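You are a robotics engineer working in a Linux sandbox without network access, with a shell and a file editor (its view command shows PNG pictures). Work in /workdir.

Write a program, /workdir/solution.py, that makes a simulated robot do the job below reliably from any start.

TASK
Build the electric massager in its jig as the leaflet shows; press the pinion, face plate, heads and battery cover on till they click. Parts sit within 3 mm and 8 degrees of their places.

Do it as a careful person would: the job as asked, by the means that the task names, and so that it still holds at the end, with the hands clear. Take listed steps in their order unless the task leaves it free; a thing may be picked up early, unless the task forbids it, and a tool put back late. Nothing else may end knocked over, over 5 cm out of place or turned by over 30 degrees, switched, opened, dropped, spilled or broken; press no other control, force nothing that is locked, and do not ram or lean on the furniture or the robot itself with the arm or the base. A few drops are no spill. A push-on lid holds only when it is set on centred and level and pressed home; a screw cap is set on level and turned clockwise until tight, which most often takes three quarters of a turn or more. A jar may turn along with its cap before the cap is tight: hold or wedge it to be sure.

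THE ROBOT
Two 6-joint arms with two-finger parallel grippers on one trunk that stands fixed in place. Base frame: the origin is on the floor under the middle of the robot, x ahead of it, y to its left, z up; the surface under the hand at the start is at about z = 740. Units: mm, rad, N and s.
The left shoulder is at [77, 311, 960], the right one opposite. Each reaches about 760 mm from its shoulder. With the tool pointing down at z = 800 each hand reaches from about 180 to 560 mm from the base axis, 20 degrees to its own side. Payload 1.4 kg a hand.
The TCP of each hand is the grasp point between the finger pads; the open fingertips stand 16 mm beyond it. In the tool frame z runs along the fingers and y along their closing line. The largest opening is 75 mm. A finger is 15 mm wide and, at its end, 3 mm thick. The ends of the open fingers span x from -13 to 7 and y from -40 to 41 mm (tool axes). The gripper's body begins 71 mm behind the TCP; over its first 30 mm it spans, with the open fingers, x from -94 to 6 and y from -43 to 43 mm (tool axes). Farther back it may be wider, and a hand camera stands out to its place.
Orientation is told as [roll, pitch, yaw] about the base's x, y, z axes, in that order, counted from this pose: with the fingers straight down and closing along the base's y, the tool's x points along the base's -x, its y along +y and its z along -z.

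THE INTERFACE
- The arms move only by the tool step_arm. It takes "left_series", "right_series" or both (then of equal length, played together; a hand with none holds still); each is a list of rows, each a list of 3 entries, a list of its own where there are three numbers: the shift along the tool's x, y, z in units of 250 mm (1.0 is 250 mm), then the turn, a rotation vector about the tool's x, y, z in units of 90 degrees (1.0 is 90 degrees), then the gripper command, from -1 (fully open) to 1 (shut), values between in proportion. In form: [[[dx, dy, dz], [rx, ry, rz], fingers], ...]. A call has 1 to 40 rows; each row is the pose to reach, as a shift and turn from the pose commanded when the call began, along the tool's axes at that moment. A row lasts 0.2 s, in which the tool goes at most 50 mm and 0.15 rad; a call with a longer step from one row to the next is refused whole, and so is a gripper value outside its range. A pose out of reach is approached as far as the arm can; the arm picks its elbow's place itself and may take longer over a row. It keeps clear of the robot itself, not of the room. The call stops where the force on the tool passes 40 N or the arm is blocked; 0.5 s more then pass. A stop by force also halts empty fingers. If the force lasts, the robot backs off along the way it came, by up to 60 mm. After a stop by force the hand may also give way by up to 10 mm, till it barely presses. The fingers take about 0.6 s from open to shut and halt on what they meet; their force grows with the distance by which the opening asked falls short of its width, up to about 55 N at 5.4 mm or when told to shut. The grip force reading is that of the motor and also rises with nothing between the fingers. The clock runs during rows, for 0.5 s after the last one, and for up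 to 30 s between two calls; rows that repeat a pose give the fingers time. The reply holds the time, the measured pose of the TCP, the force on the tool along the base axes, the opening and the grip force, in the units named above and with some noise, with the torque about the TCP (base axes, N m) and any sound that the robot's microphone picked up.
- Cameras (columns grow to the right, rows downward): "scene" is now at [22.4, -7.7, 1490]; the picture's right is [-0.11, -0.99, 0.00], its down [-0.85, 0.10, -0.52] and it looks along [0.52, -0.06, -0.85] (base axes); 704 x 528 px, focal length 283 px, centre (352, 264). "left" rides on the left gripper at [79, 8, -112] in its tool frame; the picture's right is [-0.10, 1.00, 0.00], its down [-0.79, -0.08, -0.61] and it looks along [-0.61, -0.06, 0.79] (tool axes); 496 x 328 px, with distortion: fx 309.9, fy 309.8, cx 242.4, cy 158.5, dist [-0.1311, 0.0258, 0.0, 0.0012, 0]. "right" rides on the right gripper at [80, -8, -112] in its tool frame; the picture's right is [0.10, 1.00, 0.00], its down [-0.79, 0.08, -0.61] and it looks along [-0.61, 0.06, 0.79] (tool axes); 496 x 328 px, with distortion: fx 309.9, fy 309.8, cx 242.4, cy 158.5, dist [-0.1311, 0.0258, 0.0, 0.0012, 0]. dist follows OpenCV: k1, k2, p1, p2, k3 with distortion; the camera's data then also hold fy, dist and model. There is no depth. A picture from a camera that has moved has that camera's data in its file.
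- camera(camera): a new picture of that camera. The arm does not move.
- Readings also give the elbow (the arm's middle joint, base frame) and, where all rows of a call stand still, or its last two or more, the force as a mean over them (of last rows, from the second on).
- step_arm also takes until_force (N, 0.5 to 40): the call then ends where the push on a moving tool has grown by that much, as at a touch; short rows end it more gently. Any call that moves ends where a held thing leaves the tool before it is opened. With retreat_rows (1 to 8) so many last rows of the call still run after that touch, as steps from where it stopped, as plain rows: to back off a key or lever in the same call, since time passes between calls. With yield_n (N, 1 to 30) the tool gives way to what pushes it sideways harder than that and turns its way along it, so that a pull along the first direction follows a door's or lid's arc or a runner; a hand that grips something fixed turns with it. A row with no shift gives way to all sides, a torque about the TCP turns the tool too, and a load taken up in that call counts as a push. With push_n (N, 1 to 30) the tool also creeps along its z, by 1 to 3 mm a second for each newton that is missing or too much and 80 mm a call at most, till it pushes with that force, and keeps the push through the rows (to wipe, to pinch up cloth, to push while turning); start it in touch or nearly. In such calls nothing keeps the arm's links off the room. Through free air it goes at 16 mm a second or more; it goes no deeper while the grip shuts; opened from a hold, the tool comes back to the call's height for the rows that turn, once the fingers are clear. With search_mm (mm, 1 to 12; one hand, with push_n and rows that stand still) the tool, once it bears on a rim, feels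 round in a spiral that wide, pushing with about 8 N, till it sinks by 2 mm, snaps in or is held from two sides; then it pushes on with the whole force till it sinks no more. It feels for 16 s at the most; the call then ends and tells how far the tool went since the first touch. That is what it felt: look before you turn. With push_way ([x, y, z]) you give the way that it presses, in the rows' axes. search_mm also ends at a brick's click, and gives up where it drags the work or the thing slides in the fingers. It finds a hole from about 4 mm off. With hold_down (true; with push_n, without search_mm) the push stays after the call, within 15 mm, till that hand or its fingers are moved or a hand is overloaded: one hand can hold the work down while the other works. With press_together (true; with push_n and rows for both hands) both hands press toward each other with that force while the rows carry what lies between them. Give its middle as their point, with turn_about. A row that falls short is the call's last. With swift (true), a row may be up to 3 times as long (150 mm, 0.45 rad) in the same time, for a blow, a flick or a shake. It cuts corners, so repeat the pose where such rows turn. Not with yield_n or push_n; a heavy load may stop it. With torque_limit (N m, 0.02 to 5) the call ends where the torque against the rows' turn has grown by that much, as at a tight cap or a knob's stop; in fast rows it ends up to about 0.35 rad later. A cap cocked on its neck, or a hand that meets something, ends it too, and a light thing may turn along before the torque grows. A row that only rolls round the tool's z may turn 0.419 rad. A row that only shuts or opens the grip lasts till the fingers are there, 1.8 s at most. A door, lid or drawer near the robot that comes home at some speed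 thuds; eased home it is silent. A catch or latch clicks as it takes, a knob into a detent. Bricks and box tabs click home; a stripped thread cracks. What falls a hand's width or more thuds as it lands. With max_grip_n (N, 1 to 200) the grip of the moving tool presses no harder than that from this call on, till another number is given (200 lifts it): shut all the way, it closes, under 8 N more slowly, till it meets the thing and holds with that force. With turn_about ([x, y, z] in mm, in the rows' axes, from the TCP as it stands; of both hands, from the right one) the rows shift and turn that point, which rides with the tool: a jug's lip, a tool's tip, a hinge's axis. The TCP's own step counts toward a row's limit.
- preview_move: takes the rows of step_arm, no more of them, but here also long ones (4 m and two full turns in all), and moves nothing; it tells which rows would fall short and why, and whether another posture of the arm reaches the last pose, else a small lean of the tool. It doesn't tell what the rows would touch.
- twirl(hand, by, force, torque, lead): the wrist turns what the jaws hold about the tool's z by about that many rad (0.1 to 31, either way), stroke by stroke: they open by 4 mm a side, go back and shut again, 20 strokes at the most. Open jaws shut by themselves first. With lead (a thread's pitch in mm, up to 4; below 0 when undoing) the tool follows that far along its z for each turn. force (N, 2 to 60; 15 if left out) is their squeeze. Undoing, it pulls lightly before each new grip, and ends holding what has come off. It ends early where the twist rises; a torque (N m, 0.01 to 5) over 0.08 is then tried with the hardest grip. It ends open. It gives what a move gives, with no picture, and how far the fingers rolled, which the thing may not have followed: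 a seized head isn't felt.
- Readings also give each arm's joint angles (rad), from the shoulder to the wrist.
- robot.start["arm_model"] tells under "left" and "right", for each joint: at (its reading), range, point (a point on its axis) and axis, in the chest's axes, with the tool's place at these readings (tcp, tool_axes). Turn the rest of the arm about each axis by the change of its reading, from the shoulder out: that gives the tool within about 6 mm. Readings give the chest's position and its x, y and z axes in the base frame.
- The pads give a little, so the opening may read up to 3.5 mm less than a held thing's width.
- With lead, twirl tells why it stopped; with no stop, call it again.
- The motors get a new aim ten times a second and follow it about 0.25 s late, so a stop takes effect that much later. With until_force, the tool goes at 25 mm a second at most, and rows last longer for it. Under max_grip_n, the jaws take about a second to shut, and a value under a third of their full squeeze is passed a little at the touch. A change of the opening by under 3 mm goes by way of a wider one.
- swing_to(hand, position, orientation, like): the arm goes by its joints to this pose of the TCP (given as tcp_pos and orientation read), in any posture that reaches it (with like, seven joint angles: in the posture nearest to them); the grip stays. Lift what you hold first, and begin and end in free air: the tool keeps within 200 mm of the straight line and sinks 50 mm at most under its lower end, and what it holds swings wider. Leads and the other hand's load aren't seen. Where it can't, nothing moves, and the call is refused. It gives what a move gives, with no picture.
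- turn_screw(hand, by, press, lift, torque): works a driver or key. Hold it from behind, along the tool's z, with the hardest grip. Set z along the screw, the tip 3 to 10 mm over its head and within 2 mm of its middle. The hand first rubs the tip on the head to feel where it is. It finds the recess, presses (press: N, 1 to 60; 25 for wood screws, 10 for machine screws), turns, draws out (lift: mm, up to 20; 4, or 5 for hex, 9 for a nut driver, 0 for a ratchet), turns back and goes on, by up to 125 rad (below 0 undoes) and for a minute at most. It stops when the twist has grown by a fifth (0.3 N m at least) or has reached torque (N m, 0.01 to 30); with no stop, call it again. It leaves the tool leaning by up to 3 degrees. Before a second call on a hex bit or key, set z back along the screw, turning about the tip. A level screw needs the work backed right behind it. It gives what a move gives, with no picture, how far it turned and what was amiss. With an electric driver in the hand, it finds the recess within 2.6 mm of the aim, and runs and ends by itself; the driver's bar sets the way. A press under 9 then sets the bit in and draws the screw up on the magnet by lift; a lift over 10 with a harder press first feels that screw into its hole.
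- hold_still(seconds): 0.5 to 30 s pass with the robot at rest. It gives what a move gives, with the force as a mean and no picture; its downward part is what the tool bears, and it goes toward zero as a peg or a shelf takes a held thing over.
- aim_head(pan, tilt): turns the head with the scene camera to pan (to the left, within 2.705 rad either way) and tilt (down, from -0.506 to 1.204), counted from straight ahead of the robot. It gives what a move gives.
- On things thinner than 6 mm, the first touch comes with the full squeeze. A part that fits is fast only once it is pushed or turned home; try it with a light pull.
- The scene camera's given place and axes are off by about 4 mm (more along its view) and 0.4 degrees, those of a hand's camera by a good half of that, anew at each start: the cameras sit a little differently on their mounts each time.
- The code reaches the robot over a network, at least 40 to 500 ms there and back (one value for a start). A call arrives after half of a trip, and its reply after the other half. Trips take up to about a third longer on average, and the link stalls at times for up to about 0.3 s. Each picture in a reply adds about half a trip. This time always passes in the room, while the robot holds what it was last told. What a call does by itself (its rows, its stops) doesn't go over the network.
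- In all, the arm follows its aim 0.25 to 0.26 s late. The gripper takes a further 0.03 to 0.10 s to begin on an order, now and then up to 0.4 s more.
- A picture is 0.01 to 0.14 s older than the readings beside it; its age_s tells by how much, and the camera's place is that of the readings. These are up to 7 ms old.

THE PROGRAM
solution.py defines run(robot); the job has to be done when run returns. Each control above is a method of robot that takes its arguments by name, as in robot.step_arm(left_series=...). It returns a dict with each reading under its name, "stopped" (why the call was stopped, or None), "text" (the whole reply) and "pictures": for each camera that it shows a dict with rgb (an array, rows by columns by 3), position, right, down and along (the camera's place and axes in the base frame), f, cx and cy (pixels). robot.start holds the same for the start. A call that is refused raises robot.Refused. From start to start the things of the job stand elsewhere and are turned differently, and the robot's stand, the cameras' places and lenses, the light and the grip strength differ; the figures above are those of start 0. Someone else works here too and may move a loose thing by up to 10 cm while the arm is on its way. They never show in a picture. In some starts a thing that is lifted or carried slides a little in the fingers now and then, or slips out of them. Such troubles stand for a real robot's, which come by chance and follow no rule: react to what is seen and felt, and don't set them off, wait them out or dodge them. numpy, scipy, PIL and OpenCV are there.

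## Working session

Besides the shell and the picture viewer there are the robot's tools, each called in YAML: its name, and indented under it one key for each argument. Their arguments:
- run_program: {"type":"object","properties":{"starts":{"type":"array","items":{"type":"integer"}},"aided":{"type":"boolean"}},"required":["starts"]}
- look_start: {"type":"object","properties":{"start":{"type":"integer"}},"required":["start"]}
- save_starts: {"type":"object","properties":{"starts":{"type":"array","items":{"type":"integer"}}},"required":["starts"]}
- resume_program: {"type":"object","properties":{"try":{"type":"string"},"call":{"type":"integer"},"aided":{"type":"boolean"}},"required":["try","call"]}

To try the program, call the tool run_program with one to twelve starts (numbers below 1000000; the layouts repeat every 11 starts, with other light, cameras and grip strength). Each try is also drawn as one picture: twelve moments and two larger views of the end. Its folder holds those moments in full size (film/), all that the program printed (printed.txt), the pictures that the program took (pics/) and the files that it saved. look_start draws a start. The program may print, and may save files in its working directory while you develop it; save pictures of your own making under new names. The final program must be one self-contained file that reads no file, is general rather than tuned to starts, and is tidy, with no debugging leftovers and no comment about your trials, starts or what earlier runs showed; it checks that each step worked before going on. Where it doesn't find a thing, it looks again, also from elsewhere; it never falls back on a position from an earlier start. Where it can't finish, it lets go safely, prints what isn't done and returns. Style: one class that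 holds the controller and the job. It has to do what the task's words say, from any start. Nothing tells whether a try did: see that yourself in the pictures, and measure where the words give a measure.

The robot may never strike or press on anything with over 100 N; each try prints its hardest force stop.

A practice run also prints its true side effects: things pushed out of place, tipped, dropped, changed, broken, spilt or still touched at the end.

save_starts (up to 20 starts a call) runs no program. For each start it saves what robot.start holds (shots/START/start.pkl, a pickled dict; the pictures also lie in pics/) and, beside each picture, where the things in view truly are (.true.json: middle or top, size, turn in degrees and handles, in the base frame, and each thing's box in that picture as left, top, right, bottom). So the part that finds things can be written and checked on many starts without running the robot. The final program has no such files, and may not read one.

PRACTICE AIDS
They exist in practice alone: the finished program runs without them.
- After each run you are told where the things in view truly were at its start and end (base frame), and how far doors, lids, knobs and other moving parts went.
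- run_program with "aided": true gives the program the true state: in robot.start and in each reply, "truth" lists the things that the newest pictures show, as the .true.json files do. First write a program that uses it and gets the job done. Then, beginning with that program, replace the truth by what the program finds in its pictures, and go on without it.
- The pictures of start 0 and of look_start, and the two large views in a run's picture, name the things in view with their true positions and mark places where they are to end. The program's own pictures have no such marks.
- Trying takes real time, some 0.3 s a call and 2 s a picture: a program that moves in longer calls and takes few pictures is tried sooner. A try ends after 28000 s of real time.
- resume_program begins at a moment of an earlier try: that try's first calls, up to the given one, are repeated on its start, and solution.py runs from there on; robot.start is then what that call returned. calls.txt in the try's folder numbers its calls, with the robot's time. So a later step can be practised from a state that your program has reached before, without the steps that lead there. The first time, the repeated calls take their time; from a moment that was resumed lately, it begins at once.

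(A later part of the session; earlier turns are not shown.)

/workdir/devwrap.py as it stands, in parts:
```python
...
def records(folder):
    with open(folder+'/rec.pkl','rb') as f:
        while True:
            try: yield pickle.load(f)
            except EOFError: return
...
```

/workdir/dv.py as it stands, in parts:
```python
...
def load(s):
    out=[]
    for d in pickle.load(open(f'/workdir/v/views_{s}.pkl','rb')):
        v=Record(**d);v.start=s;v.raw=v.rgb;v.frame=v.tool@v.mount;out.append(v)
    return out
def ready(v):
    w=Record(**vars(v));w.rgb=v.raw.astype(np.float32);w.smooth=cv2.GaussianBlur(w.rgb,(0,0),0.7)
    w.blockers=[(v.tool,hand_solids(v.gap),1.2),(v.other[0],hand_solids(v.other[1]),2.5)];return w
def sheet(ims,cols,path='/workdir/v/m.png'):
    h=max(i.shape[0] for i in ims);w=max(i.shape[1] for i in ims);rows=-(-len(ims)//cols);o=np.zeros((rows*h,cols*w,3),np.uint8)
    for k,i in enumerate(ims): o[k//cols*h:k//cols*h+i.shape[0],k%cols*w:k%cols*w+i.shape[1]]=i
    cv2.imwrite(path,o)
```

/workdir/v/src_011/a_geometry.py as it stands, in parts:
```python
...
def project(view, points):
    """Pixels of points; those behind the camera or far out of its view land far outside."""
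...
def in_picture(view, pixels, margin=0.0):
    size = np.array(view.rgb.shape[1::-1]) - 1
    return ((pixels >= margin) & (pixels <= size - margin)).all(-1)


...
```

```bash
cd /workdir && sed -n 360,700p src/e_job.py
```

```text
        """How to get one of the loose parts of this kind to the seat, or nearer to it; or None."""
        self.known_room = {}
        plans = [self.best_transfer(thing, thing.frame, seat, True) for thing in self.loose(part)]
        best = max(filter(None, plans), key=lambda plan: plan.merit, default=None)
        if best and (best.merit > GOOD_MERIT or best.thing.relays > 1):
            return best
        for thing in self.loose(part):
            relay = self.best_relay(thing, seat)
            if relay and (not best or relay.merit > best.merit + 0.35):
                return relay
        return best

    # ------------------------------------------------------------ searching

    def search(self, satisfied, near, spread):
        """Looks over the table, round that place first, till it is satisfied. Tells whether it is."""
        grid = np.array(list(itertools.product(range(220, 800, 25), range(-800, 801, 25), [TABLE + 10.0])))
        chance = np.exp(-np.linalg.norm((grid - near)[:, :2], axis=1) / spread)
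        chance *= np.min([np.linalg.norm((grid - arm.base)[:, :2], axis=1) for arm in self.arms], 0) < 740
        options = []
        for arm in self.arms:
            tools = np.array([pose(arm.base + turn(Z * heading) @ [out, 0, 0] + Z * (TABLE + height - arm.base[2]), leaning(heading + swing, lean))
                              for heading in np.arange(-1.2, 1.3, 0.2) for out in (230, 310, 390, 470)
                              for height, lean in ((150, 0.0), (190, 0.25)) for swing in (-0.6, 0, 0.6)])
            tools = tools[(ease_of(arm, tools) > 0.4) & (tools[:, 0, 3] < self.jig[0, 3] + 20)
                          & (np.sign(arm.base[1]) * tools[:, 1, 3] > -120)]
            lens = make_view(self.robot.start["pictures"][arm.side])
            for tool in tools:
                lens.frame, lens.blockers = tool @ arm.mount, [(tool, hand_solids(FULL_GAP), 4.0), (self.jig, [cylinder(47, 0, 70)], 0.0)]
                distance = np.linalg.norm(grid - lens.frame[:3, 3], axis=1)
                shown = distance < 470
                shown[shown] = in_picture(lens, project(lens, grid[shown]), 22) & unblocked(lens, grid[shown])
                options.append(Record(arm=arm, tool=tool, shown=shown * np.clip((520 - distance) / 170, 0, 0.85)))
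        for _ in range(24):
            if satisfied():
                return True
            best = max(options, key=lambda option: chance @ option.shown * (1.0 if option.arm.parked else 1.4))
            options = [option for option in options if option is not best]
            chance *= 1 - best.shown
            self.go(best.arm, best.tool, FULL_GAP)
            self.take_stock(self.look(best.arm))
        return satisfied()

    def take_stock(self, view):
        """Brings the list of loose things up to date with what a view shows."""
        for part, frame in self.detect(view):
            known = [thing for thing in self.loose(part) if np.linalg.norm(thing.frame[:3, 3] - frame[:3, 3]) < 15]
            if not known:
                self.things.append(Record(part=part, frame=frame, seat=None, relays=0))
                self.trodden.append(frame[:2, 3])

    def forget(self, thing):
        self.things = [other for other in self.things if other is not thing]
        self.last_seen = thing.frame[:3, 3]

    # ------------------------------------------------------------ picking

    def sight(self, thing, view, reach):
        """Brings the frame of a thing that stands on the table up to date. Gives up the step if it is gone."""
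        form = thing.part.shape
        yaws = np.arange(4) * form.period / 4 if 0 < form.period < 1 else (0.0,)
        found = locate(form, self.with_things(view, thing), thing.frame, reach, trust_of(8, 8, 2, 0.5, 0.5, 6), yaws)
        self.trace("sight", found.match, found.count, difference(found.frame, thing.frame), views=[self.with_things(view, thing)], found=found, form=form)
        if found.match < 0.3 or not self.confirm(thing, found):
            self.forget(thing)
            raise Setback(f"the {thing.part.name} isn't where it was")
        thing.frame = found.frame

    def confirm(self, thing, found):
        return True

    def grasp_at(self, plan):
        """The tool's frame for the planned grasp on the thing as it now stands."""
        yaw, frame, symmetry = yaw_of(plan.source), plan.thing.frame, plan.thing.part.symmetry
        if plan.hold.yaw is not None:
            yaw += wrapped(yaw_of(frame) - yaw, symmetry)
        return upright(frame[:3, 3], yaw) @ plan.grasp

    def pick(self, plan):
        arm, hold, thing = plan.arm, plan.hold, plan.thing
        self.go(arm, raised(self.grasp_at(plan), max(25.0, HOVER_HEIGHT - hold.low)), hold.width + PICK_PLAY)
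        self.sight(thing, self.look(arm), 25)
        for _ in range(4):
            self.descend(arm, self.grasp_at(plan))
            view = self.look(arm)
            self.sight(thing, view, 8)
            miss = difference(self.grasp_at(plan), view.tool)
            across = miss[:3] @ view.tool[:3, 1]
            self.trace("grasp miss", miss)
            if abs(across) < 2.0 and abs(miss[2]) < 1.2 and np.linalg.norm(miss[:2] - across * view.tool[:2, 1]) < 1.8:
                break
        self.set_gap(arm, 0.0)
        self.trace("gripped", arm.gap, self.reply[arm.side + "_grasp_force"])
        if abs(arm.gap + 1.5 - hold.width) > 3:
            raise Setback(f"the {thing.part.name} isn't gripped well")
        thing.in_tool = thing.as_gripped = squared_up(inverse(view.tool) @ thing.frame, hold)
        thing.width = arm.gap
        arm.held = thing

    def let_go(self, arm, gap):
        """Opens the fingers without springing aside, and lifts them clear."""
        self.relax(arm)
        arm.held = None
        self.set_gap(arm, gap)
        self.glide(arm, raised(self.tool(arm), 45))

    def set_down(self, plan):
        arm, thing = plan.arm, plan.thing
        goal = plan.goal @ plan.grasp
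        foot = (goal @ thing.in_tool)[2, 3] - TABLE
        self.travel(arm, raised(goal, HOVER_HEIGHT))
        self.descend(arm, raised(goal, 2 - foot))
        for _ in range(4):
            before = self.tool(arm)[2, 3]
            self.bear_down(arm, 5)
            if before - self.tool(arm)[2, 3] < 2:
                break
        thing.frame = self.tool(arm) @ thing.in_tool
        thing.relays += 1
        self.trace("set down", thing.frame[:3, 3], self.reply[arm.side + "_contact_force"])
        self.let_go(arm, plan.hold.width + PICK_PLAY)
        self.sight(thing, self.look(arm), 12)

    def draw_in(self, thing):
        """Draws a flat thing that is too far to grip nearer, with the fingertips on its brim."""
        centre, (radius, height) = thing.frame[:3, 3], thing.part.brim
        arm = min(self.arms, key=lambda arm: np.linalg.norm(arm.base - centre))
        inward, outline = unit((arm.base - centre) * [1, 1, 0]), ring(thing.part.radius, 4)[:, :3]
        pulls = [(length * np.cos(angle) - 10 * abs(angle), turn(Z * angle) @ inward, length)
                 for angle in np.radians(np.arange(-50, 51, 10)) for length in range(20, 101, 10)
                 if all(self.room(centre + outline + turn(Z * angle) @ inward * way + 20 * Z * up, thing) > 5
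                        for way in range(10, length + 1, 10) for up in (0, 1))]
        if not pulls:
            raise Setback(f"the {thing.part.name} can't be drawn nearer")
        _, way, length = max(pulls, key=lambda pull: pull[0])
        heading = np.arctan2(-inward[1], -inward[0])
        touches = np.array([pose(way * radius + Z * height - axes @ FINGER_APEX, axes) for lean in LEANS
                            for swing in (-0.3, -0.15, 0, 0.15, 0.3) for axes in [leaning(heading + swing, lean)]])
        ease = ease_of(arm, pose(centre) @ touches)
        self.known_room = {}
        touch = next((touches[k] for k in np.argsort(-ease) if ease[k] > 0 and all(
            self.hand_room(arm, pose(centre + way * share * length) @ touches[k], 0.0, thing) > 1 for share in (0, 0.5, 1))), None)
        if touch is None:
            raise Setback(f"the {thing.part.name} is out of reach")
        self.trace("DRAG", way, length, ease.max())
        self.go(arm, raised(pose(centre) @ touch, HOVER_HEIGHT - height), 0.0)
        self.sight(thing, self.look(arm), 25)
        self.descend(arm, raised(pose(thing.frame[:3, 3]) @ touch, 1))
        self.bear_down(arm, 9)
        self.trace("bearing", self.reply[arm.side + "_contact_force"])
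        self.slide(arm, way * length)
        self.trace("dragged", self.reply[arm.side + "_contact_force"])
        thing.frame = pose((self.tool(arm) @ inverse(touch))[:3, 3] * [1, 1, 0] + Z * TABLE, thing.frame[:3, :3])
        self.let_go(arm, 40.0)
        self.sight(thing, self.look(arm), 30)

    # ------------------------------------------------------------ placing

    def measure_held(self, arm, resting=None):
        """Where the held thing is against the housing. resting: the height of its foot, if it is known."""
        thing, view = arm.held, self.look(arm)
        housing = self.sight_jig(view) or self.sight_jig(view, 35, 3.0)
        if not housing:
            raise Setback("the housing isn't seen")
        self.place_view(view, self.jig @ inverse(housing.frame) @ view.tool)
        form, seen = thing.part.shape, self.with_things(view, thing)
        yaws = np.arange(4) * form.period / 4 if 0 < form.period < 1 else (0.0,)
        prior = view.tool @ thing.as_gripped
        first = locate(form, seen, view.tool @ thing.in_tool, 10, held_trust(view.tool, thing.part, 3.0), yaws)
        prior = prior @ upright(0 * Z, 0 if thing.part.symmetry == np.pi else yaw_of(inverse(prior) @ first.frame))
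        found = fit(form, [seen], first.frame, prior, held_trust(view.tool, thing.part, 1.0), FINE)
        self.trace("held", housing.match, first.match, found.match, difference(first.frame, found.frame), difference(found.frame, prior), views=[seen], found=found, form=form)
        if first.match > 1.15 * found.match:
            found = first
            thing.as_gripped = inverse(view.tool) @ found.frame
        if found.match < 0.25:
            raise Setback(f"the {thing.part.name} isn't seen in the fingers")
        if resting is not None:
            line_of_sight = unit(carry(found.frame, Z * thing.part.height / 2) - view.frame[:3, 3])
            shift = (resting - found.frame[2, 3]) * line_of_sight[2] / (line_of_sight[2] ** 2 + 0.1)
            self.trace("depth shift", shift)
            found.frame = pose(line_of_sight * np.clip(shift, -3, 3)) @ found.frame
        thing.in_tool = inverse(view.tool) @ found.frame
        return found.frame

    def goal_for(self, part, seat, frame):
        """The seat, turned as near to the frame as the part's symmetry allows."""
        twist = yaw_of(frame) - yaw_of(seat)
        return seat @ upright(0 * Z, twist - wrapped(twist, part.symmetry) if part.symmetry else twist)

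    def slide(self, arm, shift):
        """Moves the aim by the shift. Where the hand can't follow, the soft arm presses the harder for it."""
        start = arm_chain(arm, arm.aim)[-1]
        count = int(np.linalg.norm(shift) / 4) + 1
        aims = list(angles_for(arm, np.array([pose(shift * (k + 1) / count) @ start for k in range(count)])))
        return self.send(arm, aims + aims[-1:])

    def bear_down(self, arm, depth):
        return self.slide(arm, -depth * Z)

    def relax(self, arm):
        count = int(np.abs(arm.aim - arm.angles).max() / 0.04) + 1
        self.send(arm, list(np.linspace(arm.aim, arm.angles, count + 1)[1:]))

    def insert(self, plan, seat):
        arm, thing, part = plan.arm, plan.thing, plan.thing.part
        seat = self.goal_for(part, seat, plan.goal @ plan.grasp @ thing.in_tool)
        self.travel(arm, raised(seat, part.entry + 19) @ inverse(thing.in_tool))

        def now():
            return offset @ self.tool(arm) @ thing.in_tool

        def report(word):
            self.trace(word, difference(now(), seat), self.reply[arm.side + "_contact_force"], self.reply.get("heard", ""))

        blocked = False
        for attempt in range(14):
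            frame = self.measure_held(arm, seat[2, 3] + part.entry if blocked else None)
            seat = self.goal_for(part, seat, frame)
            offset = frame @ inverse(self.tool(arm) @ thing.in_tool)
            miss = difference(frame, seat)
            self.trace("align", miss)
            entry = inverse(offset) @ raised(seat, part.entry) @ inverse(thing.in_tool)
            if attempt == 0 or (not blocked and np.linalg.norm(miss[:2]) > 2):
                self.descend(arm, raised(entry, 3))
                continue
            self.play(arm, self.descent(arm, raised(entry, 3), 3 + min(part.entry + 1, 7)))
            report("lowered")
            blocked = now()[2, 3] - seat[2, 3] > part.entry - 2.0
            if blocked:
                self.bear_down(arm, 4)
                report("urged")
                blocked = now()[2, 3] - seat[2, 3] > part.entry - 2.5
            if not blocked:
                break
        else:
            raise Setback(f"the {part.name} won't go in")
        if "heard" not in self.reply:
            self.bear_down(arm, max(0, now()[2, 3] - seat[2, 3]) + 4)
            report("home")
        for step in range(8 if part.pressed else 0):
            if "snap" in str(self.reply.get("heard")) or self.reply[arm.side + "_contact_force"][2] > 26:
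                break
            self.bear_down(arm, 8)
            report("pushed")
        thing.frame, thing.seat = seat, seat
        self.let_go(arm, plan.hold.width + RELEASE_PLAY)
        view = self.look(arm)
        housing = self.sight_jig(view)
        if housing:
            self.place_view(view, self.jig @ inverse(housing.frame) @ view.tool)
            seen, form = self.with_things(view, thing), part.shape
            yaws = np.arange(4) * form.period / 4 if 0 < form.period < 1 else (0.0,)
            found = locate(form, seen, seat, 8, trust_of(2, 2, 3, 2, 2, 5), yaws)
            self.trace("rests at", difference(found.frame, seat), found.match, views=[seen], found=found, form=form)

    def trace(self, *words, **more):
        pass

    def recover(self):
        """Gets both hands empty and clear after a setback."""
        for arm in self.arms:
            if arm.held:
                self.trace("RECOVER", arm.gap, arm.held.width)
                thing, arm.held = arm.held, None
                thing.frame = self.tool(arm) @ thing.in_tool
                self.forget(thing)
                self.look(arm)
            if not arm.parked:
                self.let_go(arm, min(FULL_GAP, arm.gap + PICK_PLAY))

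    def install(self, part, seat):
        for _ in range(7):
            try:
                if not self.loose(part) and not self.search(lambda: self.loose(part), self.last_seen, 90):
                    return False
                plan = self.best_plan(part, self.jig @ seat)
                if not plan and not part.brim:
                    return False
                if not plan:
                    self.draw_in(self.loose(part)[0])
                    continue
                self.trace("PLAN", part.name, plan.seated, plan.arm.side, plan.hold.width, np.degrees(plan.lean), plan.ease, plan.room, plan.merit, plan.source[:2, 3], plan.goal[:2, 3])
                self.pick(plan)
                if plan.seated:
                    self.insert(plan, self.jig @ seat)
                    return True
                self.set_down(plan)
            except Setback as setback:
                self.trace("SETBACK", setback)
                self.recover()
        return False

    def lay_out(self):
        """Moves parts that the finished head would put out of reach."""
        for thing in [thing for part in (HEAD, SWITCH, BATTERY, COVER) for thing in self.loose(part)]:
            seat, real = self.jig @ thing.part.seats[0], self.things
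            self.things = real + [Record(part=HEAD, frame=self.jig @ place, seat=place) for place in HEAD.seats]
            self.known_room = {}
            spot = upright([*(self.jig[:2, 3] - [130, 0]), TABLE + 100])
            shut_in = np.linalg.norm(thing.frame[:2, 3] - self.jig[:2, 3]) < 200 and not any(
                self.best_transfer(thing, thing.frame, spot @ upright(0 * Z, yaw), False) for yaw in (0, 0.8, 1.6, 2.4))
            self.things, self.known_room = real, {}
            plan = shut_in and self.best_relay(thing, seat)
            self.trace("lay out", thing.part.name, shut_in, bool(plan)) if shut_in else None
            if plan:
                try:
                    self.pick(plan)
                    self.set_down(plan)
                except Setback as setback:
                    self.trace("SETBACK", setback)
                    self.recover()

    def build(self):
        for arm in self.arms:
            self.park(arm)
        self.find_jig()
        self.last_seen, self.trodden = self.jig[:3, 3], [self.jig[:2, 3]]
        for arm in self.arms:
            self.calibrate(arm)
            self.trace("calibrated", arm.errors[:9] * 57.3, arm.errors[9:12], difference(arm.mount, arm.given_mount), self.jig[:3, 3])
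        self.search(lambda: all(len(self.loose(part)) >= len(part.seats) for part in LEAFLET_ORDER), self.jig[:3, 3], 400)
        self.trace("found", len(self.things))
        self.lay_out()
        for part in LEAFLET_ORDER:
            for seat in part.seats:
                if not self.install(part, seat):
                    self.trace("FAILED", part.name)
                    print("FAILED", part.name)
                    return
        for arm in self.arms:
            self.park(arm)
        print("done")
```

```bash
cd /workdir && cat devwrap.py core.py tplan.py dv.py truth.py mkviews.py mkstate.py; cat v/bat.txt
```

```text
import re,core,pickle,time,os,traceback,sys
from core import *
import truth as T
KIND={'nylon gear':GEAR,'switch module':SWITCH,'battery pack':BATTERY,'small motor':MOTOR,'brass pinion':PINION,'massage head':HEAD,'battery cover':COVER,'face plate':PLATE}
class Recorder:
    def __init__(s,robot):
        s.robot=robot;s.start=robot.start;s.Refused=robot.Refused;s.f=open('rec.pkl','wb');s.n=0;pickle.dump(('start',{},robot.start),s.f)
    def __getattr__(s,name):
        def call(**kw):
            r=getattr(s.robot,name)(**kw);s.n+=1;s.last=r;pickle.dump((name,kw,r),s.f);s.f.flush();return r
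        return call
def records(folder):
    with open(folder+'/rec.pkl','rb') as f:
        while True:
            try: yield pickle.load(f)
            except EOFError: return
class Done(Exception): pass
class Replay:
    def __init__(s,folder):
        s.it=records(folder);s.start=next(s.it)[2];s.n=0;s.Refused=RuntimeError
    def __getattr__(s,name):
        def call(**kw):
            try: n,k,r=next(s.it)
            except StopIteration: raise Done('end of record')
            s.n+=1
            if n!=name or k.get('camera')!=kw.get('camera'): raise Done(f'diverged at {s.n}: {name} vs {n}')
            return r
        return call
def fmt(w):
    if isinstance(w,np.ndarray) and w.shape==(6,): w=np.r_[w[:3],np.degrees(w[3:])]
    if isinstance(w,(np.ndarray,list,tuple)): return '['+' '.join(fmt(x) for x in (w.tolist() if isinstance(w,np.ndarray) else w))+']'
    if isinstance(w,(float,np.floating)): return f'{w:.2f}' if abs(w)<1 else f'{w:.1f}'
    return str(w)
def overlay(view,items,scale=3,size=420,pad=25):
    im=cv2.resize(view.rgb.astype(np.uint8)[...,::-1],None,fx=scale,fy=scale,interpolation=cv2.INTER_CUBIC);allp=[]
    for form,frame in items:
        e,seen=visible_edges(view,form,frame)
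        allp.append(project(view,carry(frame,e[:,:3])));e=e[seen]
        if not len(e): continue
        px,al,ac=edges_in_picture(view,e,frame)
        off,w=nearest_edges(edge_profiles(view,px,al,ac,e[:,9],3),1.0)
        for p,o,ww in zip(px,off,w):
            col=(0,255,0) if abs(o)<0.6 and ww>0.3 else (0,0,255) if ww>0.3 else (255,128,0)
            cv2.circle(im,tuple(np.round(((p+.5)*scale-.5)*16).astype(int)),14,col,-1,cv2.LINE_AA,4)
    if pad is not None:
        p=allp[0];a=np.maximum((p.min(0)-pad)*scale,0).astype(int);b=np.maximum((p.max(0)+pad)*scale,a+9).astype(int)
        if a[0]<im.shape[1]-5 and a[1]<im.shape[0]-5: im=im[a[1]:b[1],a[0]:b[0]]
    if view.rgb.shape[0]==328: im=im[::-1,::-1]
    k=size/max(im.shape[:2]);return cv2.resize(im,None,fx=k,fy=k,interpolation=cv2.INTER_AREA if k<1 else cv2.INTER_CUBIC)
class Dev(MassagerBuilder):
    out='.'
    def trace(s,*words,text=False,views=None,found=None,form=None):
        extra=''
        if text: extra=' | '+' / '.join(l for l in s.reply['text'].split('\n') if not re.match(r'(left|right)_[a-z_ ]+:|time_s|chest|head pan|(left|right) joints allow',l))
        with open(s.out+'/trace.txt','a') as f: print(f"{s.robot.n:3d} t{s.reply['time_s']:.0f}",*map(fmt,words),extra,file=f)
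        if views:
            os.makedirs(s.out+'/ov',exist_ok=True)
            for k,v in enumerate(views): cv2.imwrite(f'{s.out}/ov/{s.robot.n:03d}_{k}.jpg',overlay(v,[(form,found.frame)]+([(JIG,s.jig)] if form is not JIG else [])))
def go(robot,cls=Dev):
    t0=time.time();c0=time.process_time();r=Recorder(robot)
    try: cls(r).build()
    except Exception: print(traceback.format_exc()[-900:])
    print('calls',r.n,'real %.0f cpu %.0f'%(time.time()-t0,time.process_time()-c0))
class Aided(Dev):
    def find_jig(s):
        r=s.robot.camera(camera='scene');L=T.layout(r['truth']);s.jig=s.jig_from_scene=pose([T.JIG[L][0]+2,T.JIG[L][1]+26,740])
    def detect(s,view):
        out=[]
        for t in s.robot.last['truth']:
            if t['name'] in KIND and unblocked(s.with_things(view),np.array([t['centre']],float)+[0,0,25])[0] and abs(t['foot_top_z'][0]-740)<4:
                if t['tilt']>15: s.trace('TIPPED',t);continue
                out.append((KIND[t['name']],upright([*t['centre'][:2],740],np.radians(t['yaw']))))
        return out
    def confirm(s,thing,found):
        d=[np.linalg.norm(np.array(t['centre'][:2])-found.frame[:2,3]) for t in s.robot.last['truth'] if KIND.get(t['name']) is thing.part]
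        if d and min(d)>15: s.trace('FALSE SIGHT',min(d),found.match);return False
        return True
    def recover(s):
        for a in s.arms:
            if a.held:
                s.robot.camera(camera=a.side);s.trace('truth',[(t['centre'],t['tilt']) for t in s.robot.last['truth'] if KIND.get(t['name']) is a.held.part],s.tool(a)[:3,3])
        super().recover()
import glob
for f in sorted(glob.glob('/workdir/src/*.py')): exec(compile(open(f).read(),f,'exec'))
np.set_printoptions(precision=2,suppress=True,linewidth=190)
from devwrap import *
def setup(s):
    b=MassagerBuilder(Record(start=pickle.load(open(f'shots/{s}/start.pkl','rb'))))
    b.jig=pose([T.JIG[s][0],T.JIG[s][1]+28,740])
    b.things=[Record(part=KIND[t['name']],frame=upright([*t['centre'][:2],740],np.radians(t['yaw'])),seat=None,relays=0) for t in T.things(s) if t['name'] in KIND]
    b.trodden=[b.jig[:2,3]]+[t.frame[:2,3] for t in b.things]
    return b
def desc(p):
    if p is None: return 'NONE'
    g=p.goal@p.grasp
    return f"{p.thing.part.name[:5]}{'' if p.seated else '>'+str(p.goal[:2,3].astype(int))} {p.arm.side[0]} w{p.hold.width} L{np.degrees(p.lean):.0f} y{np.degrees(np.arctan2(-g[0,1],g[1,1])):.0f} r{p.room[0]:.0f}/{p.room[1]:.0f} m{p.merit:.1f}"
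if __name__=='__main__':
  for s in map(int,sys.argv[1:]):
    b=setup(s);t0=time.time();print('==',s,T.JIG[s]);out=[]
    b.pick=lambda p:out.append('LAYOUT '+desc(p))
    def sd(p): p.thing.frame=p.goal;p.thing.relays+=1
    b.set_down=sd;b.lay_out()
    for part in LEAFLET_ORDER:
        for seat in part.seats:
            for k in range(3):
                if not b.loose(part): break
                p=b.best_plan(part,b.jig@seat);out.append(desc(p))
                if not p: b.things=[t for t in b.things if t is not b.loose(part)[0]];break
                if p.seated: p.thing.frame=b.jig@seat;p.thing.seat=seat;break
                sd(p)
    print('; '.join(out),round(time.time()-t0,1))
from devwrap import *
def load(s):
    out=[]
    for d in pickle.load(open(f'/workdir/v/views_{s}.pkl','rb')):
        v=Record(**d);v.start=s;v.raw=v.rgb;v.frame=v.tool@v.mount;out.append(v)
    return out
def ready(v):
    w=Record(**vars(v));w.rgb=v.raw.astype(np.float32);w.smooth=cv2.GaussianBlur(w.rgb,(0,0),0.7)
    w.blockers=[(v.tool,hand_solids(v.gap),1.2),(v.other[0],hand_solids(v.other[1]),2.5)];return w
def sheet(ims,cols,path='/workdir/v/m.png'):
    h=max(i.shape[0] for i in ims);w=max(i.shape[1] for i in ims);rows=-(-len(ims)//cols);o=np.zeros((rows*h,cols*w,3),np.uint8)
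    for k,i in enumerate(ims): o[k//cols*h:k//cols*h+i.shape[0],k%cols*w:k%cols*w+i.shape[1]]=i
    cv2.imwrite(path,o)
import json,numpy as np
JIG=[(540,-14),(540,-14),(590,86),(590,-14),(440,-314),(540,-64),(540,-64),(540,-114),(540,36),(490,86),(490,86)]
def things(s):
    th={}
    for c in ['scene','right','left']:
        for t in json.load(open(f'/workdir/shots/{s%11}/pics/000_{c}.true.json'))['things']: th[(t['name'],tuple(t['centre']))]=t
    return list(th.values())
def layout(truth):
    keys={tuple(t['centre']) for t in truth}
    return max(range(11),key=lambda s:len(keys&{tuple(t['centre']) for t in things(s)}))
# replays a run with the code it ran with; stores every hand view with its calibrated frame and truth
import sys,glob
from devwrap import *
def grab(folder):
    class R(Replay):
        def __getattr__(s,name):
            f=Replay.__getattr__(s,name)
            def call(**kw): s.last=f(**kw);return s.last
            return call
    r=R(folder);b=Aided(r);b.trace=lambda *a,**k:None;out=[];look=b.look
    def mylook(arm):
        v=look(arm);out.append(dict(n=r.n,side=arm.side,angles=v.angles,gap=v.gap,rgb=v.rgb.astype(np.uint8),focal=v.focal,centre=v.centre,lens=v.lens,truth=r.last['truth'],
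            held=arm.held and arm.held.part.name,other=(b.other(arm).angles.copy(),b.other(arm).gap),caller=sys._getframe(1).f_code.co_name,
            seated=[(t.part.name,t.frame) for t in b.things if t.seat is not None]));return v
    b.look=mylook
    try: b.build()
    except Exception as e: print(folder,repr(e)[:60],r.n)
    for d in out:
        a=b.arms[d['side']=='right'];d['tool']=true_tool(a,d['angles']);d['mount']=a.mount;d['jig']=b.jig;d['other']=(true_tool(b.other(a),d['other'][0]),d['other'][1])
    return out
for f in sys.argv[1:]: pickle.dump(grab(f),open('v/views_'+f.split('start')[1]+'.pkl','wb'))
import sys,tempfile
from devwrap import *
folder,upto=sys.argv[1],int(sys.argv[2])
class R(Replay):
    def __getattr__(s,name):
        f=Replay.__getattr__(s,name)
        def call(**kw):
            if s.n>=upto: raise Done('upto')
            s.last=f(**kw);return s.last
        return call
r=R(folder);b=Aided(r);b.trace=lambda *a,**k:None
try: b.build()
except Done as e: print(e,r.n)
st=dict(jig=b.jig,arms=[{k:v for k,v in vars(a).items() if k!='held'} for a in b.arms],things=[(t.part.name,t.frame,t.seat) for t in b.things],start=r.start)
pickle.dump(st,open('v/state.pkl','wb'))
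24
old 0.7329687718643626
0.7749497424714663
battery 0.78 {'lw': 5.7, 'll': 14.2, 'lz': 18.15, 'r': 1.6, 'ru': 3.25, 'h': 17.8}
```

View /workdir/start0/pics/000_scene.png

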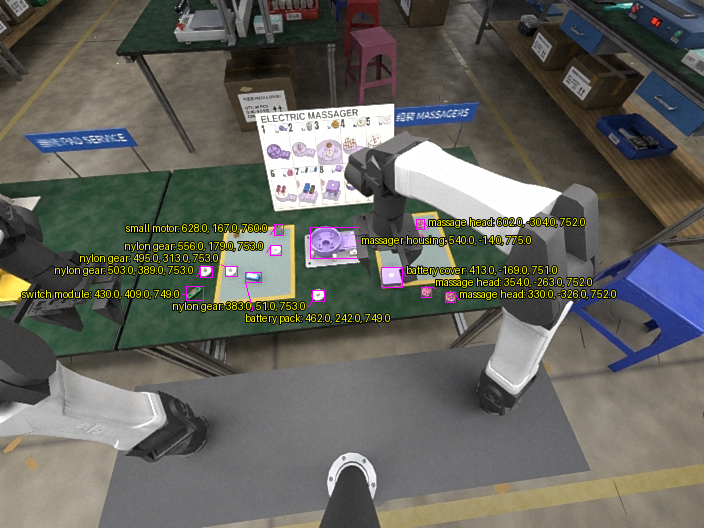

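```bash
cd /workdir && ls runs; ls runs/011_start13 | head; head -c 6000 runs/011_start13/trace.txt; cat shots/0/pics/000_scene.true.json | head -c 2500
```

```text
002_start1
003_start0
004_start4
005_start0
006_start10
006_start11
006_start3
006_start5
006_start6
006_start8
007_start10
007_start11
007_start5
007_start6
007_start8
008_start7
009_start7
010_start7
011_start12
011_start13
011_start14
011_start15
011_start16
011_start17
011_start18
011_start19
011_start20
011_start21
011_start22
012_start13
013_start13
014_start13
015_start13
calls.txt
film
film.png
ov
pics
printed.txt
rec.pkl
solution.py
trace.txt
 15 t32 calibrated [-0.03 0.22 0.01 -2.8 0.48 0.44 0.06 0.06 0.10] [-11.2 0.35 3.8] [-0.33 -0.65 1.7 -0.03 0.01 0.00] [591.8 112.6 740.0] 
 28 t67 calibrated [-0.05 -0.27 0.54 1.9 0.40 -0.99 0.27 -0.08 -0.06] [9.8 0.75 1.1] [-0.80 -1.7 -3.5 -0.05 0.01 0.02] [592.4 113.3 740.0] 
 57 t138 found 14 
 57 t138 PLAN motor True left 24 30.0 [1.0 1.0] [15.0 2.5] 2.5 [524.0 223.0] [592.4 113.3] 
 59 t143 sight 0.58 149 [1.0 -4.1 0.15 0.05 0.02 -0.01] 
 61 t146 sight 0.66 150 [-0.25 0.10 -0.16 0.06 0.10 0.00] 
 61 t146 grasp miss [1.1 -0.61 -0.74 -0.02 -0.09 0.10] 
 62 t149 gripped 22.3 58.5 
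 64 t152 held 0.78 0.55 0.55 [0.05 -0.05 -0.07 0.07 0.08 0.06] [0.29 -0.17 0.38 0.16 -0.00 -0.06] 
 64 t152 align [-0.51 2.3 38.9 0.35 0.20 -0.00] 
 66 t156 held 0.72 0.48 0.43 [1.4 -0.73 0.16 -1.1 -2.1 0.01] [-0.12 0.22 -0.28 -0.10 -0.32 -0.01] 
 66 t156 align [-1.8 0.67 21.7 0.04 0.06 -0.00] 
 67 t161 lowered [-0.57 0.07 13.6 0.27 -0.05 -0.03] [0.20 -0.20 1.0]  
 68 t163 home [0.48 -0.48 -0.79 0.16 -0.26 -0.00] [1.1 1.0 2.5]  
 72 t168 rests at [0.64 -0.44 -0.19 1.1 0.27 -0.03] 0.65 
 72 t168 PLAN pinion True left 12 44.0 [0.67 1.0] [4.6 6.0] 2.2 [699.0 185.0] [592.4 113.3] 
 74 t173 sight 0.72 89 [4.7 0.66 -0.16 0.06 0.05 10.5] 
 76 t177 sight 0.59 78 [0.38 -4.2 0.09 0.01 0.05 -1.2] 
 76 t177 grasp miss [2.8 -4.2 3.2 -0.27 -0.69 -0.08] 
 78 t181 sight 0.65 88 [0.13 -0.17 -0.26 -0.01 -0.03 0.06] 
 78 t181 grasp miss [-2.6 0.05 -5.6 0.32 0.79 -0.06] 
 80 t185 sight 0.61 88 [-0.74 0.19 0.60 0.03 0.06 0.25] 
 80 t185 grasp miss [1.7 0.61 4.5 -0.06 -0.88 0.13] 
 82 t188 sight 0.65 88 [0.82 -0.06 -0.49 0.02 0.02 0.03] 
 82 t188 grasp miss [-0.16 1.0 -1.8 0.01 0.27 0.23] 
 83 t191 gripped 10.4 58.5 
 85 t195 held 0.67 0.59 0.59 [-0.42 0.43 0.17 0.12 0.14 0.37] [-0.13 -0.01 0.18 -0.01 -0.00 -0.37] 
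 85 t195 align [1.4 1.7 27.1 0.20 -0.36 0.00] 
 87 t198 held 0.63 0.48 0.45 [-1.4 1.1 0.72 -0.44 -0.51 -1.4] [-0.12 0.14 0.17 -0.05 -0.05 1.4] 
 87 t198 align [0.95 1.2 10.7 0.21 0.13 -0.00] 
 88 t203 lowered [2.0 -0.49 4.9 -0.05 -0.40 0.05] [0.30 0.40 0.80]  
 89 t205 home [3.4 -1.5 -0.35 -0.14 -0.77 0.09] [-1.1 0.30 1.8]  
 90 t207 pushed [3.4 -1.6 -1.7 -0.16 -0.67 0.07] [-3.4 2.3 6.4] snap 
 94 t211 rests at [0.82 -0.21 -0.30 0.56 -0.11 -1.4] 0.57 
 94 t211 PLAN gear True left 12 35.0 [1.0 1.0] [13.8 6.0] 2.8 [587.0 309.0] [610.4 131.4] 
 96 t216 sight 0.74 151 [3.8 2.8 -2.0 0.17 0.15 5.6] 
 98 t220 sight 0.73 142 [-0.05 -2.7 0.74 0.10 0.01 -0.16] 
 98 t220 grasp miss [-0.19 -1.4 0.38 0.17 -0.20 0.31] 
 99 t223 gripped 10.5 57.9 
101 t227 held 0.75 0.72 0.71 [-0.49 -0.05 0.15 -0.14 0.65 0.09] [-0.26 0.06 0.23 0.25 0.37 -0.10] 
101 t227 align [0.20 0.49 35.4 0.04 0.39 -0.00] 
103 t230 held 0.69 0.82 0.80 [-0.32 0.00 0.15 0.20 0.20 0.09] [-0.12 0.15 0.21 0.31 0.20 -0.09] 
103 t230 align [1.2 0.20 20.2 -0.01 -0.39 0.00] 
104 t235 lowered [2.0 -0.15 12.2 -0.00 -0.50 0.23] [0.50 0.40 1.7]  
105 t237 home [2.4 -0.17 -1.5 0.09 -0.48 0.30] [1.5 0.30 4.3]  
109 t242 rests at [2.0 -0.05 -1.2 -0.15 0.46 0.75] 0.86 
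109 t242 PLAN gear True left 12 35.0 [1.0 1.0] [15.0 6.0] 2.8 [385.0 62.0] [610.4 95.4] 
111 t247 sight 0.87 148 [1.5 -0.26 -0.17 -0.00 0.11 5.5] 
113 t251 sight 0.81 137 [-0.39 -0.24 0.89 -0.01 0.13 0.26] 
113 t251 grasp miss [0.73 -0.11 2.5 0.13 -0.32 0.12] 
115 t255 sight 0.77 140 [0.11 -0.28 -0.26 -0.01 0.05 -0.07] 
115 t255 grasp miss [-0.01 -0.40 0.16 0.21 0.09 0.12] 
116 t257 gripped 10.7 58.2 
118 t262 held 0.82 0.75 0.74 [-0.70 0.17 0.31 0.13 0.47 0.03] [-0.14 -0.04 0.26 0.08 0.40 -0.03] 
118 t262 align [-0.66 -0.68 37.0 -0.06 0.21 -0.00] 
120 t265 held 0.76 0.82 0.82 [-0.62 0.13 0.28 0.07 0.34 -0.03] [-0.28 -0.00 0.35 0.10 0.21 0.03] 
120 t265 align [2.0 3.2 20.7 -0.03 -0.15 -0.00] 
122 t269 held 0.75 0.78 0.77 [-0.56 0.17 0.27 0.16 0.30 0.13] [-0.12 -0.02 0.29 0.09 0.20 -0.13] 
122 t269 align [0.26 1.6 17.6 0.20 0.12 0.00] 
123 t274 lowered [1.4 -0.59 10.7 -0.18 -0.45 0.03] [0.70 0.90 1.1]  
124 t276 home [2.0 -1.0 -1.1 -0.17 -0.63 0.07] [0.40 0.10 3.1]  
128 t280 rests at [1.6 -0.64 -1.0 0.10 0.39 -0.19] 0.81 
128 t280 PLAN gear True left 12 25.0 [1.0 1.0] [15.0 6.0] 3.0 [441.0 270.0] [574.4 131.3] 
130 t286 sight 0.84 149 [1.6 -2.7 -2.3 0.06 0.19 5.7] 
132 t290 sight 0.82 131 [-0.18 -2.3 0.59 0.05 0.07 -0.32] 
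132 t290 grasp miss [1.0 -2.8 1.2 -0.15 -0.08 -0.27] 
134 t294 sight 0.77 134 [0.03 0.24 -0.16 0.03 0.02 0.05] 
134 t294 grasp miss [1.1 0.60 1.0 -0.06 0.03 -0.17] 
135 t296 gripped 10.9 57.6 
137 t301 held 0.81 0.71 0.68 [-1.1 0.12 0.81 -0.00 0.44 0.21] [0.06 -0.04 0.95 0.15 0.07 -0.21] 
137 t301 align [0.69 0.03 37.9 -0.09 -0.25 0.00] 
139 t304 held 0.79 0.79 0.78 [-0.41 -0.11 0.37 -0.04 -0.06 -0.45] [0.05 0.01 0.87 0.21 0.24 0.45] 
139 t304 align [-0.30 -0.17 20.8 0.01 0.17 0.00] 
140 t309 lowered [1.7 -0.81 10.3 0.07 -0.29 -0.08] [0.70 0.70 0.80]  
141 t311 home [1.9 -0.67 -1.4 0.06 -0.40 0.03] [3.2 -0.90 3.1]  
145 t316 rests at [1.5 -0.35 -1.1 -0.05 0.58 -0.64] 0.74 
145 t316 PLAN gear False left 12 50.0 [0.40 1.0] [9.6 10.6] 2.8 [736.0 376.0] [490.0 320.0] 
147 t321 sight 0.84 146 [4.6 3.0 1.0 0.10 0.13 5.7] 
149 t325 sight 0.74 150 [1.1 -3.5 -0.16 0.10 -0.09 -0.31] 
149 t325 grasp miss [-0.43 -2.8 0.76 0.13 0.06 -0.05] 
151 t329 sight 0.81 148 [0.39 0.10 0.22 0.08 0.06 0.47] 
151 t329 grasp miss [-4.5 -2.3 -6.3 -0.19 1.2 -0.26] 
153 t333 sight 0.81 148 [0.03 0.11 -0.06 -0.07 0.04 -0.04] 
153 t333 grasp miss [-5.3 -0.21 -10.6 -0.10 1.3 -0.02] 
155 t336 sight 0.79 148 [0.35 0.44 -0.12 0.04 -0.05 -0.05] 
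155 t336 grasp miss [-3.4 1.1 -4.8 0.10 0.69 0.22] 
156 t339 gripped 10.4 57.5 
160 t350 set down [489.9 320.1 740.5] [-2.6 -0.50 4.7] 
164 t355 sight 0.77 29 [0.08 -0.35 -0.71 -0.00 -0.01 -0.01] 
164 t355 PLAN gear True left 12 30.0 [1.0 1.0] [15.0 6.0] 2.9 [490.0 319.7] [574.4 95.3] 
166 t359 sight 0.74 149 [0.95 0.06 -2.7 0.01 0.15 1.3] 
168 t363 sight 0.67 138 [0.04 0.07 0.83 -0.09 0.04 16.0] 
168 t363 grasp miss [-1.6 0.97 -0.04 -0.04 0.45 0.05] 
169 t366 gripped 10.9 58.2 
171 t370 held {"time_s": 0.0, "things": [{"name": "small motor", "centre": [628.0, 167.0, 760.0], "size": [24.0, 24.0, 40.0], "yaw": -177.0, "tilt": 0, "foot_top_z": [740.0, 780.0], "box": [274, 224, 283, 235]}, {"name": "nylon gear", "centre": [495.0, 313.0, 753.0], "size": [32.0, 32.0, 26.0], "yaw": 103.0, "tilt": 0, "foot_top_z": [740.0, 766.0], "box": [225, 266, 237, 276]}, {"name": "nylon gear", "centre": [556.0, 179.0, 753.0], "size": [32.0, 32.0, 26.0], "yaw": 162.0, "tilt": 0, "foot_top_z": [740.0, 766.0], "box": [270, 245, 281, 255]}, {"name": "nylon gear", "centre": [383.0, 51.0, 753.0], "size": [32.0, 32.0, 26.0], "yaw": 90.0, "tilt": 0, "foot_top_z": [740.0, 766.0], "box": [312, 290, 324, 301]}, {"name": "nylon gear", "centre": [503.0, 389.0, 753.0], "size": [32.0, 32.0, 26.0], "yaw": -75.0, "tilt": 0, "foot_top_z": [740.0, 766.0], "box": [200, 266, 212, 277]}, {"name": "battery pack", "centre": [462.0, 242.0, 749.0], "size": [18.0, 42.0, 18.0], "yaw": 163.0, "tilt": 0, "foot_top_z": [740.0, 758.0], "box": [245, 272, 261, 282]}, {"name": "switch module", "centre": [430.0, 409.0, 749.0], "size": [16.0, 42.0, 18.0], "yaw": 44.0, "tilt": 0, "foot_top_z": [740.0, 758.0], "box": [186, 286, 203, 300]}, {"name": "brass pinion", "centre": [632.0, 309.0, 746.0], "size": [17.0, 17.0, 12.0], "yaw":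 -24.0, "tilt": 0, "foot_top_z": [740.0, 752.0]}, {"name": "face plate", "centre": [581.0, -172.0, 749.0], "size": [94.0, 94.0, 19.0], "yaw": -36.0, "tilt": 0, "foot_top_z": [740.0, 759.0]}, {"name": "massage head", "centre": [330.0, -326.0, 752.0], "size": [26.0, 26.0, 24.0], "yaw": 51.0, "tilt": 0, "foot_top_z": [740.0, 764.0], "box": [445, 292, 455, 302]}, {"name": "massage head", "centre": [354.0, -263.0, 752.0], "size": [26.0, 26.0, 24.0], "yaw": 100.0, "tilt": 0, "foot_top_z": [740.0, 764.0], "box": [421, 287, 431, 297]}, {"name": "massage head", "centre": [602.0, -304.0, 752.0], "size": [26.0, 26.0, 24.0], "yaw": -68.0, "tilt": 0, "foot_top_z": [740.0, 764.0], "box": [416, 219, 424, 229]}, {"name": "battery cover", "centre": [413.0, -169.0, 751.0], "size": [54.0, 56.0, 22.0], "yaw": -2.0, "tilt": 0, "foot_top_z": [740.0, 762.0], "box": [381, 267, 402, 287]}, {"name": "massager housing", "centre": [540.0, -14.0, 775.0], "size": [151.0, 94.0, 55.0], "yaw": -90.0, "tilt": 0, "foot_top_z": [748.0, 803.0], "box": [310, 227, 357, 258]}]}
```

```bash
cd /workdir && cp -r src v/src_011_b && cat > sc.py <<'E'
from devwrap import *
import glob
def scenes():
    out=[]
    for f in sorted(glob.glob('runs/011_start*')):
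        for n,k,r in records(f):
            if n=='camera' and k['camera']=='scene':
                out.append((int(f.split('start')[1]),r['pictures']['scene'],r['truth']));break
    return out
if __name__=='__main__':
    S=scenes();pickle.dump(S,open('v/scenes.pkl','wb'))
    import dv
    dv.sheet([np.ascontiguousarray(p['rgb'][70:360,110:620,::-1]) for s,p,t in S]+[],3)
    for s,p,t in S: print(s,np.round(p['position']),np.round(p['along'],2),p['f'],p.get('dist'))
E
python3 sc.py
```

```text
12 [  26.   -6. 1494.] [ 0.57 -0.04 -0.82] 291.2 None
13 [  27.    1. 1495.] [ 0.58  0.01 -0.82] 290.9 None
14 [  32.  -13. 1503.] [ 0.65 -0.11 -0.75] 291.1 None
15 [  19.  -26. 1491.] [ 0.5  -0.19 -0.85] 335.8 None
16 [  21.    8. 1489.] [ 0.5   0.06 -0.87] 267.2 None
17 [  22.   -2. 1490.] [ 0.51 -0.01 -0.86] 286.6 None
18 [  17.  -15. 1486.] [ 0.45 -0.11 -0.88] 279.1 None
19 [  29.  -14. 1499.] [ 0.61 -0.11 -0.78] 353.5 None
20 [  20.   10. 1488.] [ 0.49  0.08 -0.87] 316.5 None
21 [  21.    4. 1484.] [ 0.48  0.03 -0.88] 266.1 None
22 [  13.    8. 1481.] [ 0.4   0.05 -0.92] 292.1 None
```

View /workdir/v/m.png

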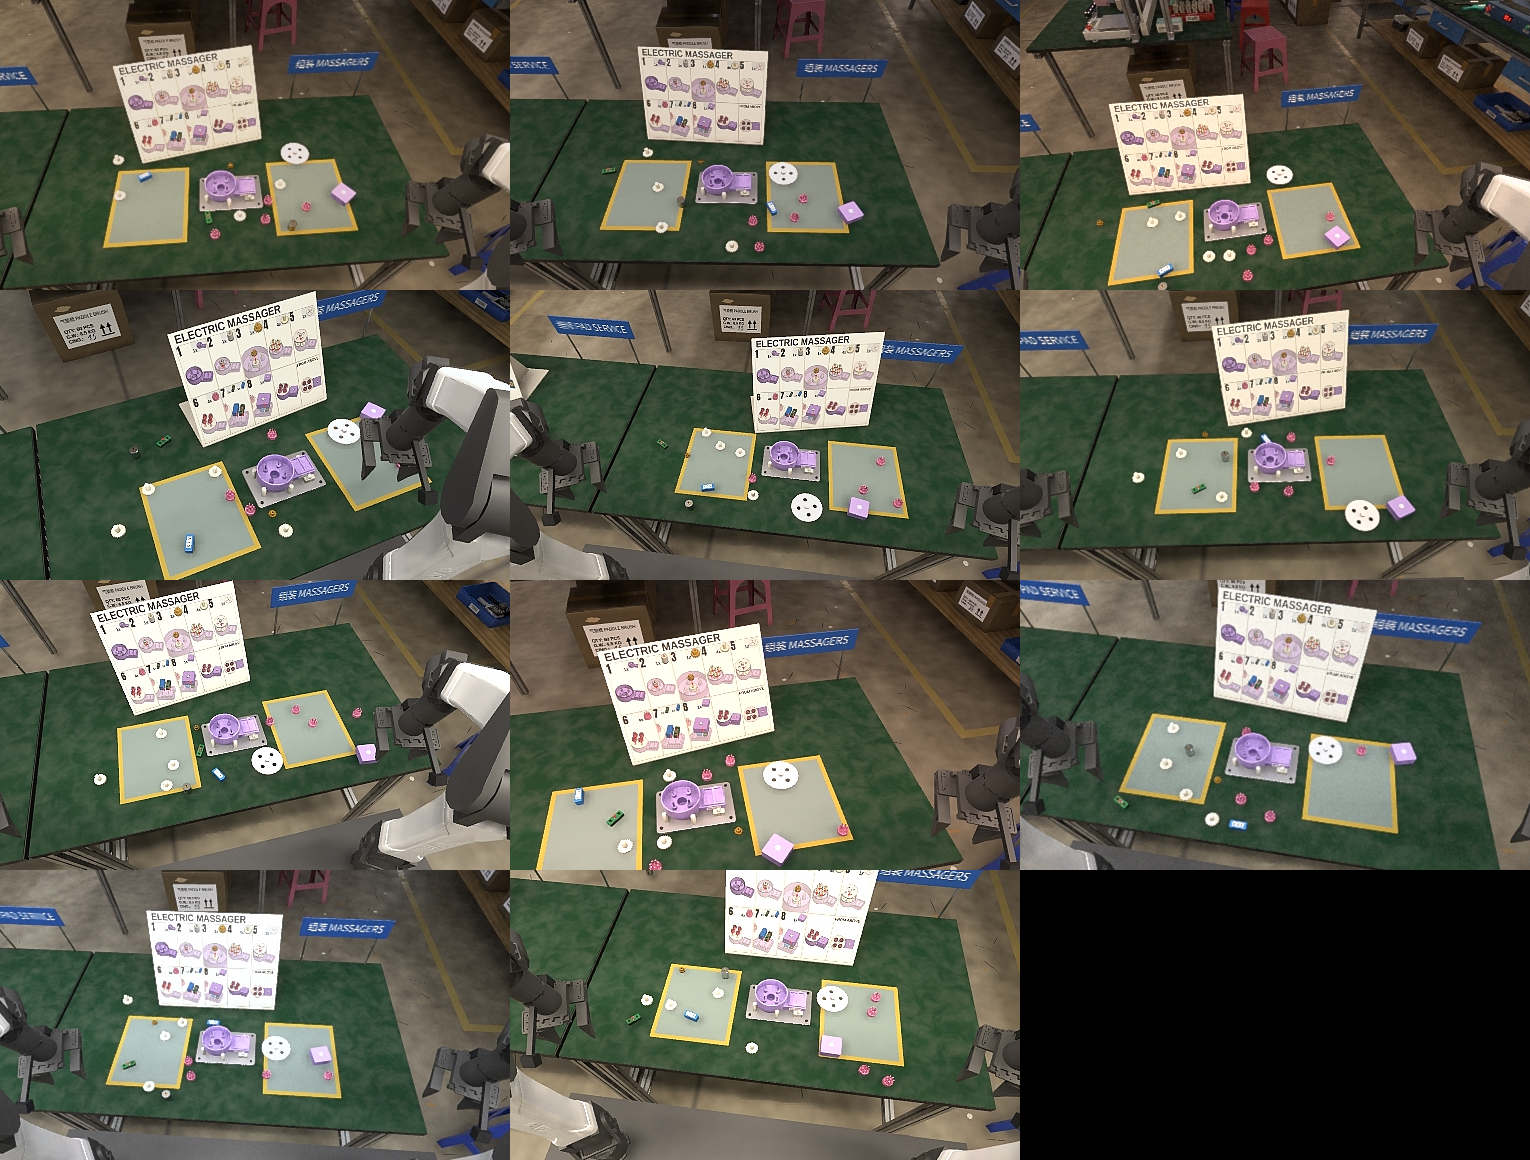

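```bash
cd /workdir && cat > t1.py <<'E'
from dv import *
import sys
name=sys.argv[1];ims=[]
for s in range(12,23):
    k=0
    for v in load(s):
        if v.caller not in('search','pick'): continue
        for t in v.truth:
            if t['name']==name and 'box' in t and abs(t['foot_top_z'][0]-740)<3 and k<5:
                w=ready(v);p=project(w,np.array(t['centre'],float));d=np.linalg.norm(np.array(t['centre'])-w.frame[:3,3])
                if d>480 or not in_picture(w,p,12): continue
                r=int(310*40/d)
                c=cv2.getRectSubPix(v.raw,(2*r,2*r),tuple(map(float,p)))[::-1,::-1,::-1]
                c=cv2.resize(c,(140,140),interpolation=cv2.INTER_CUBIC);cv2.putText(c,f'{s} {d:.0f}',(2,10),0,0.35,(0,255,255));ims.append(c);k+=1
sheet(ims,10)
E
python3 t1.py 'small motor'
```

```text
Traceback (most recent call last):
  File "/workdir/t1.py", line 15, in <module>
    sheet(ims,10)
    ~~~~~^^^^^^^^
  File "/workdir/dv.py", line 11, in sheet
    h=max(i.shape[0] for i in ims);w=max(i.shape[1] for i in ims);rows=-(-len(ims)//cols);o=np.zeros((rows*h,cols*w,3),np.uint8)
ValueError: max() iterable argument is empty
```

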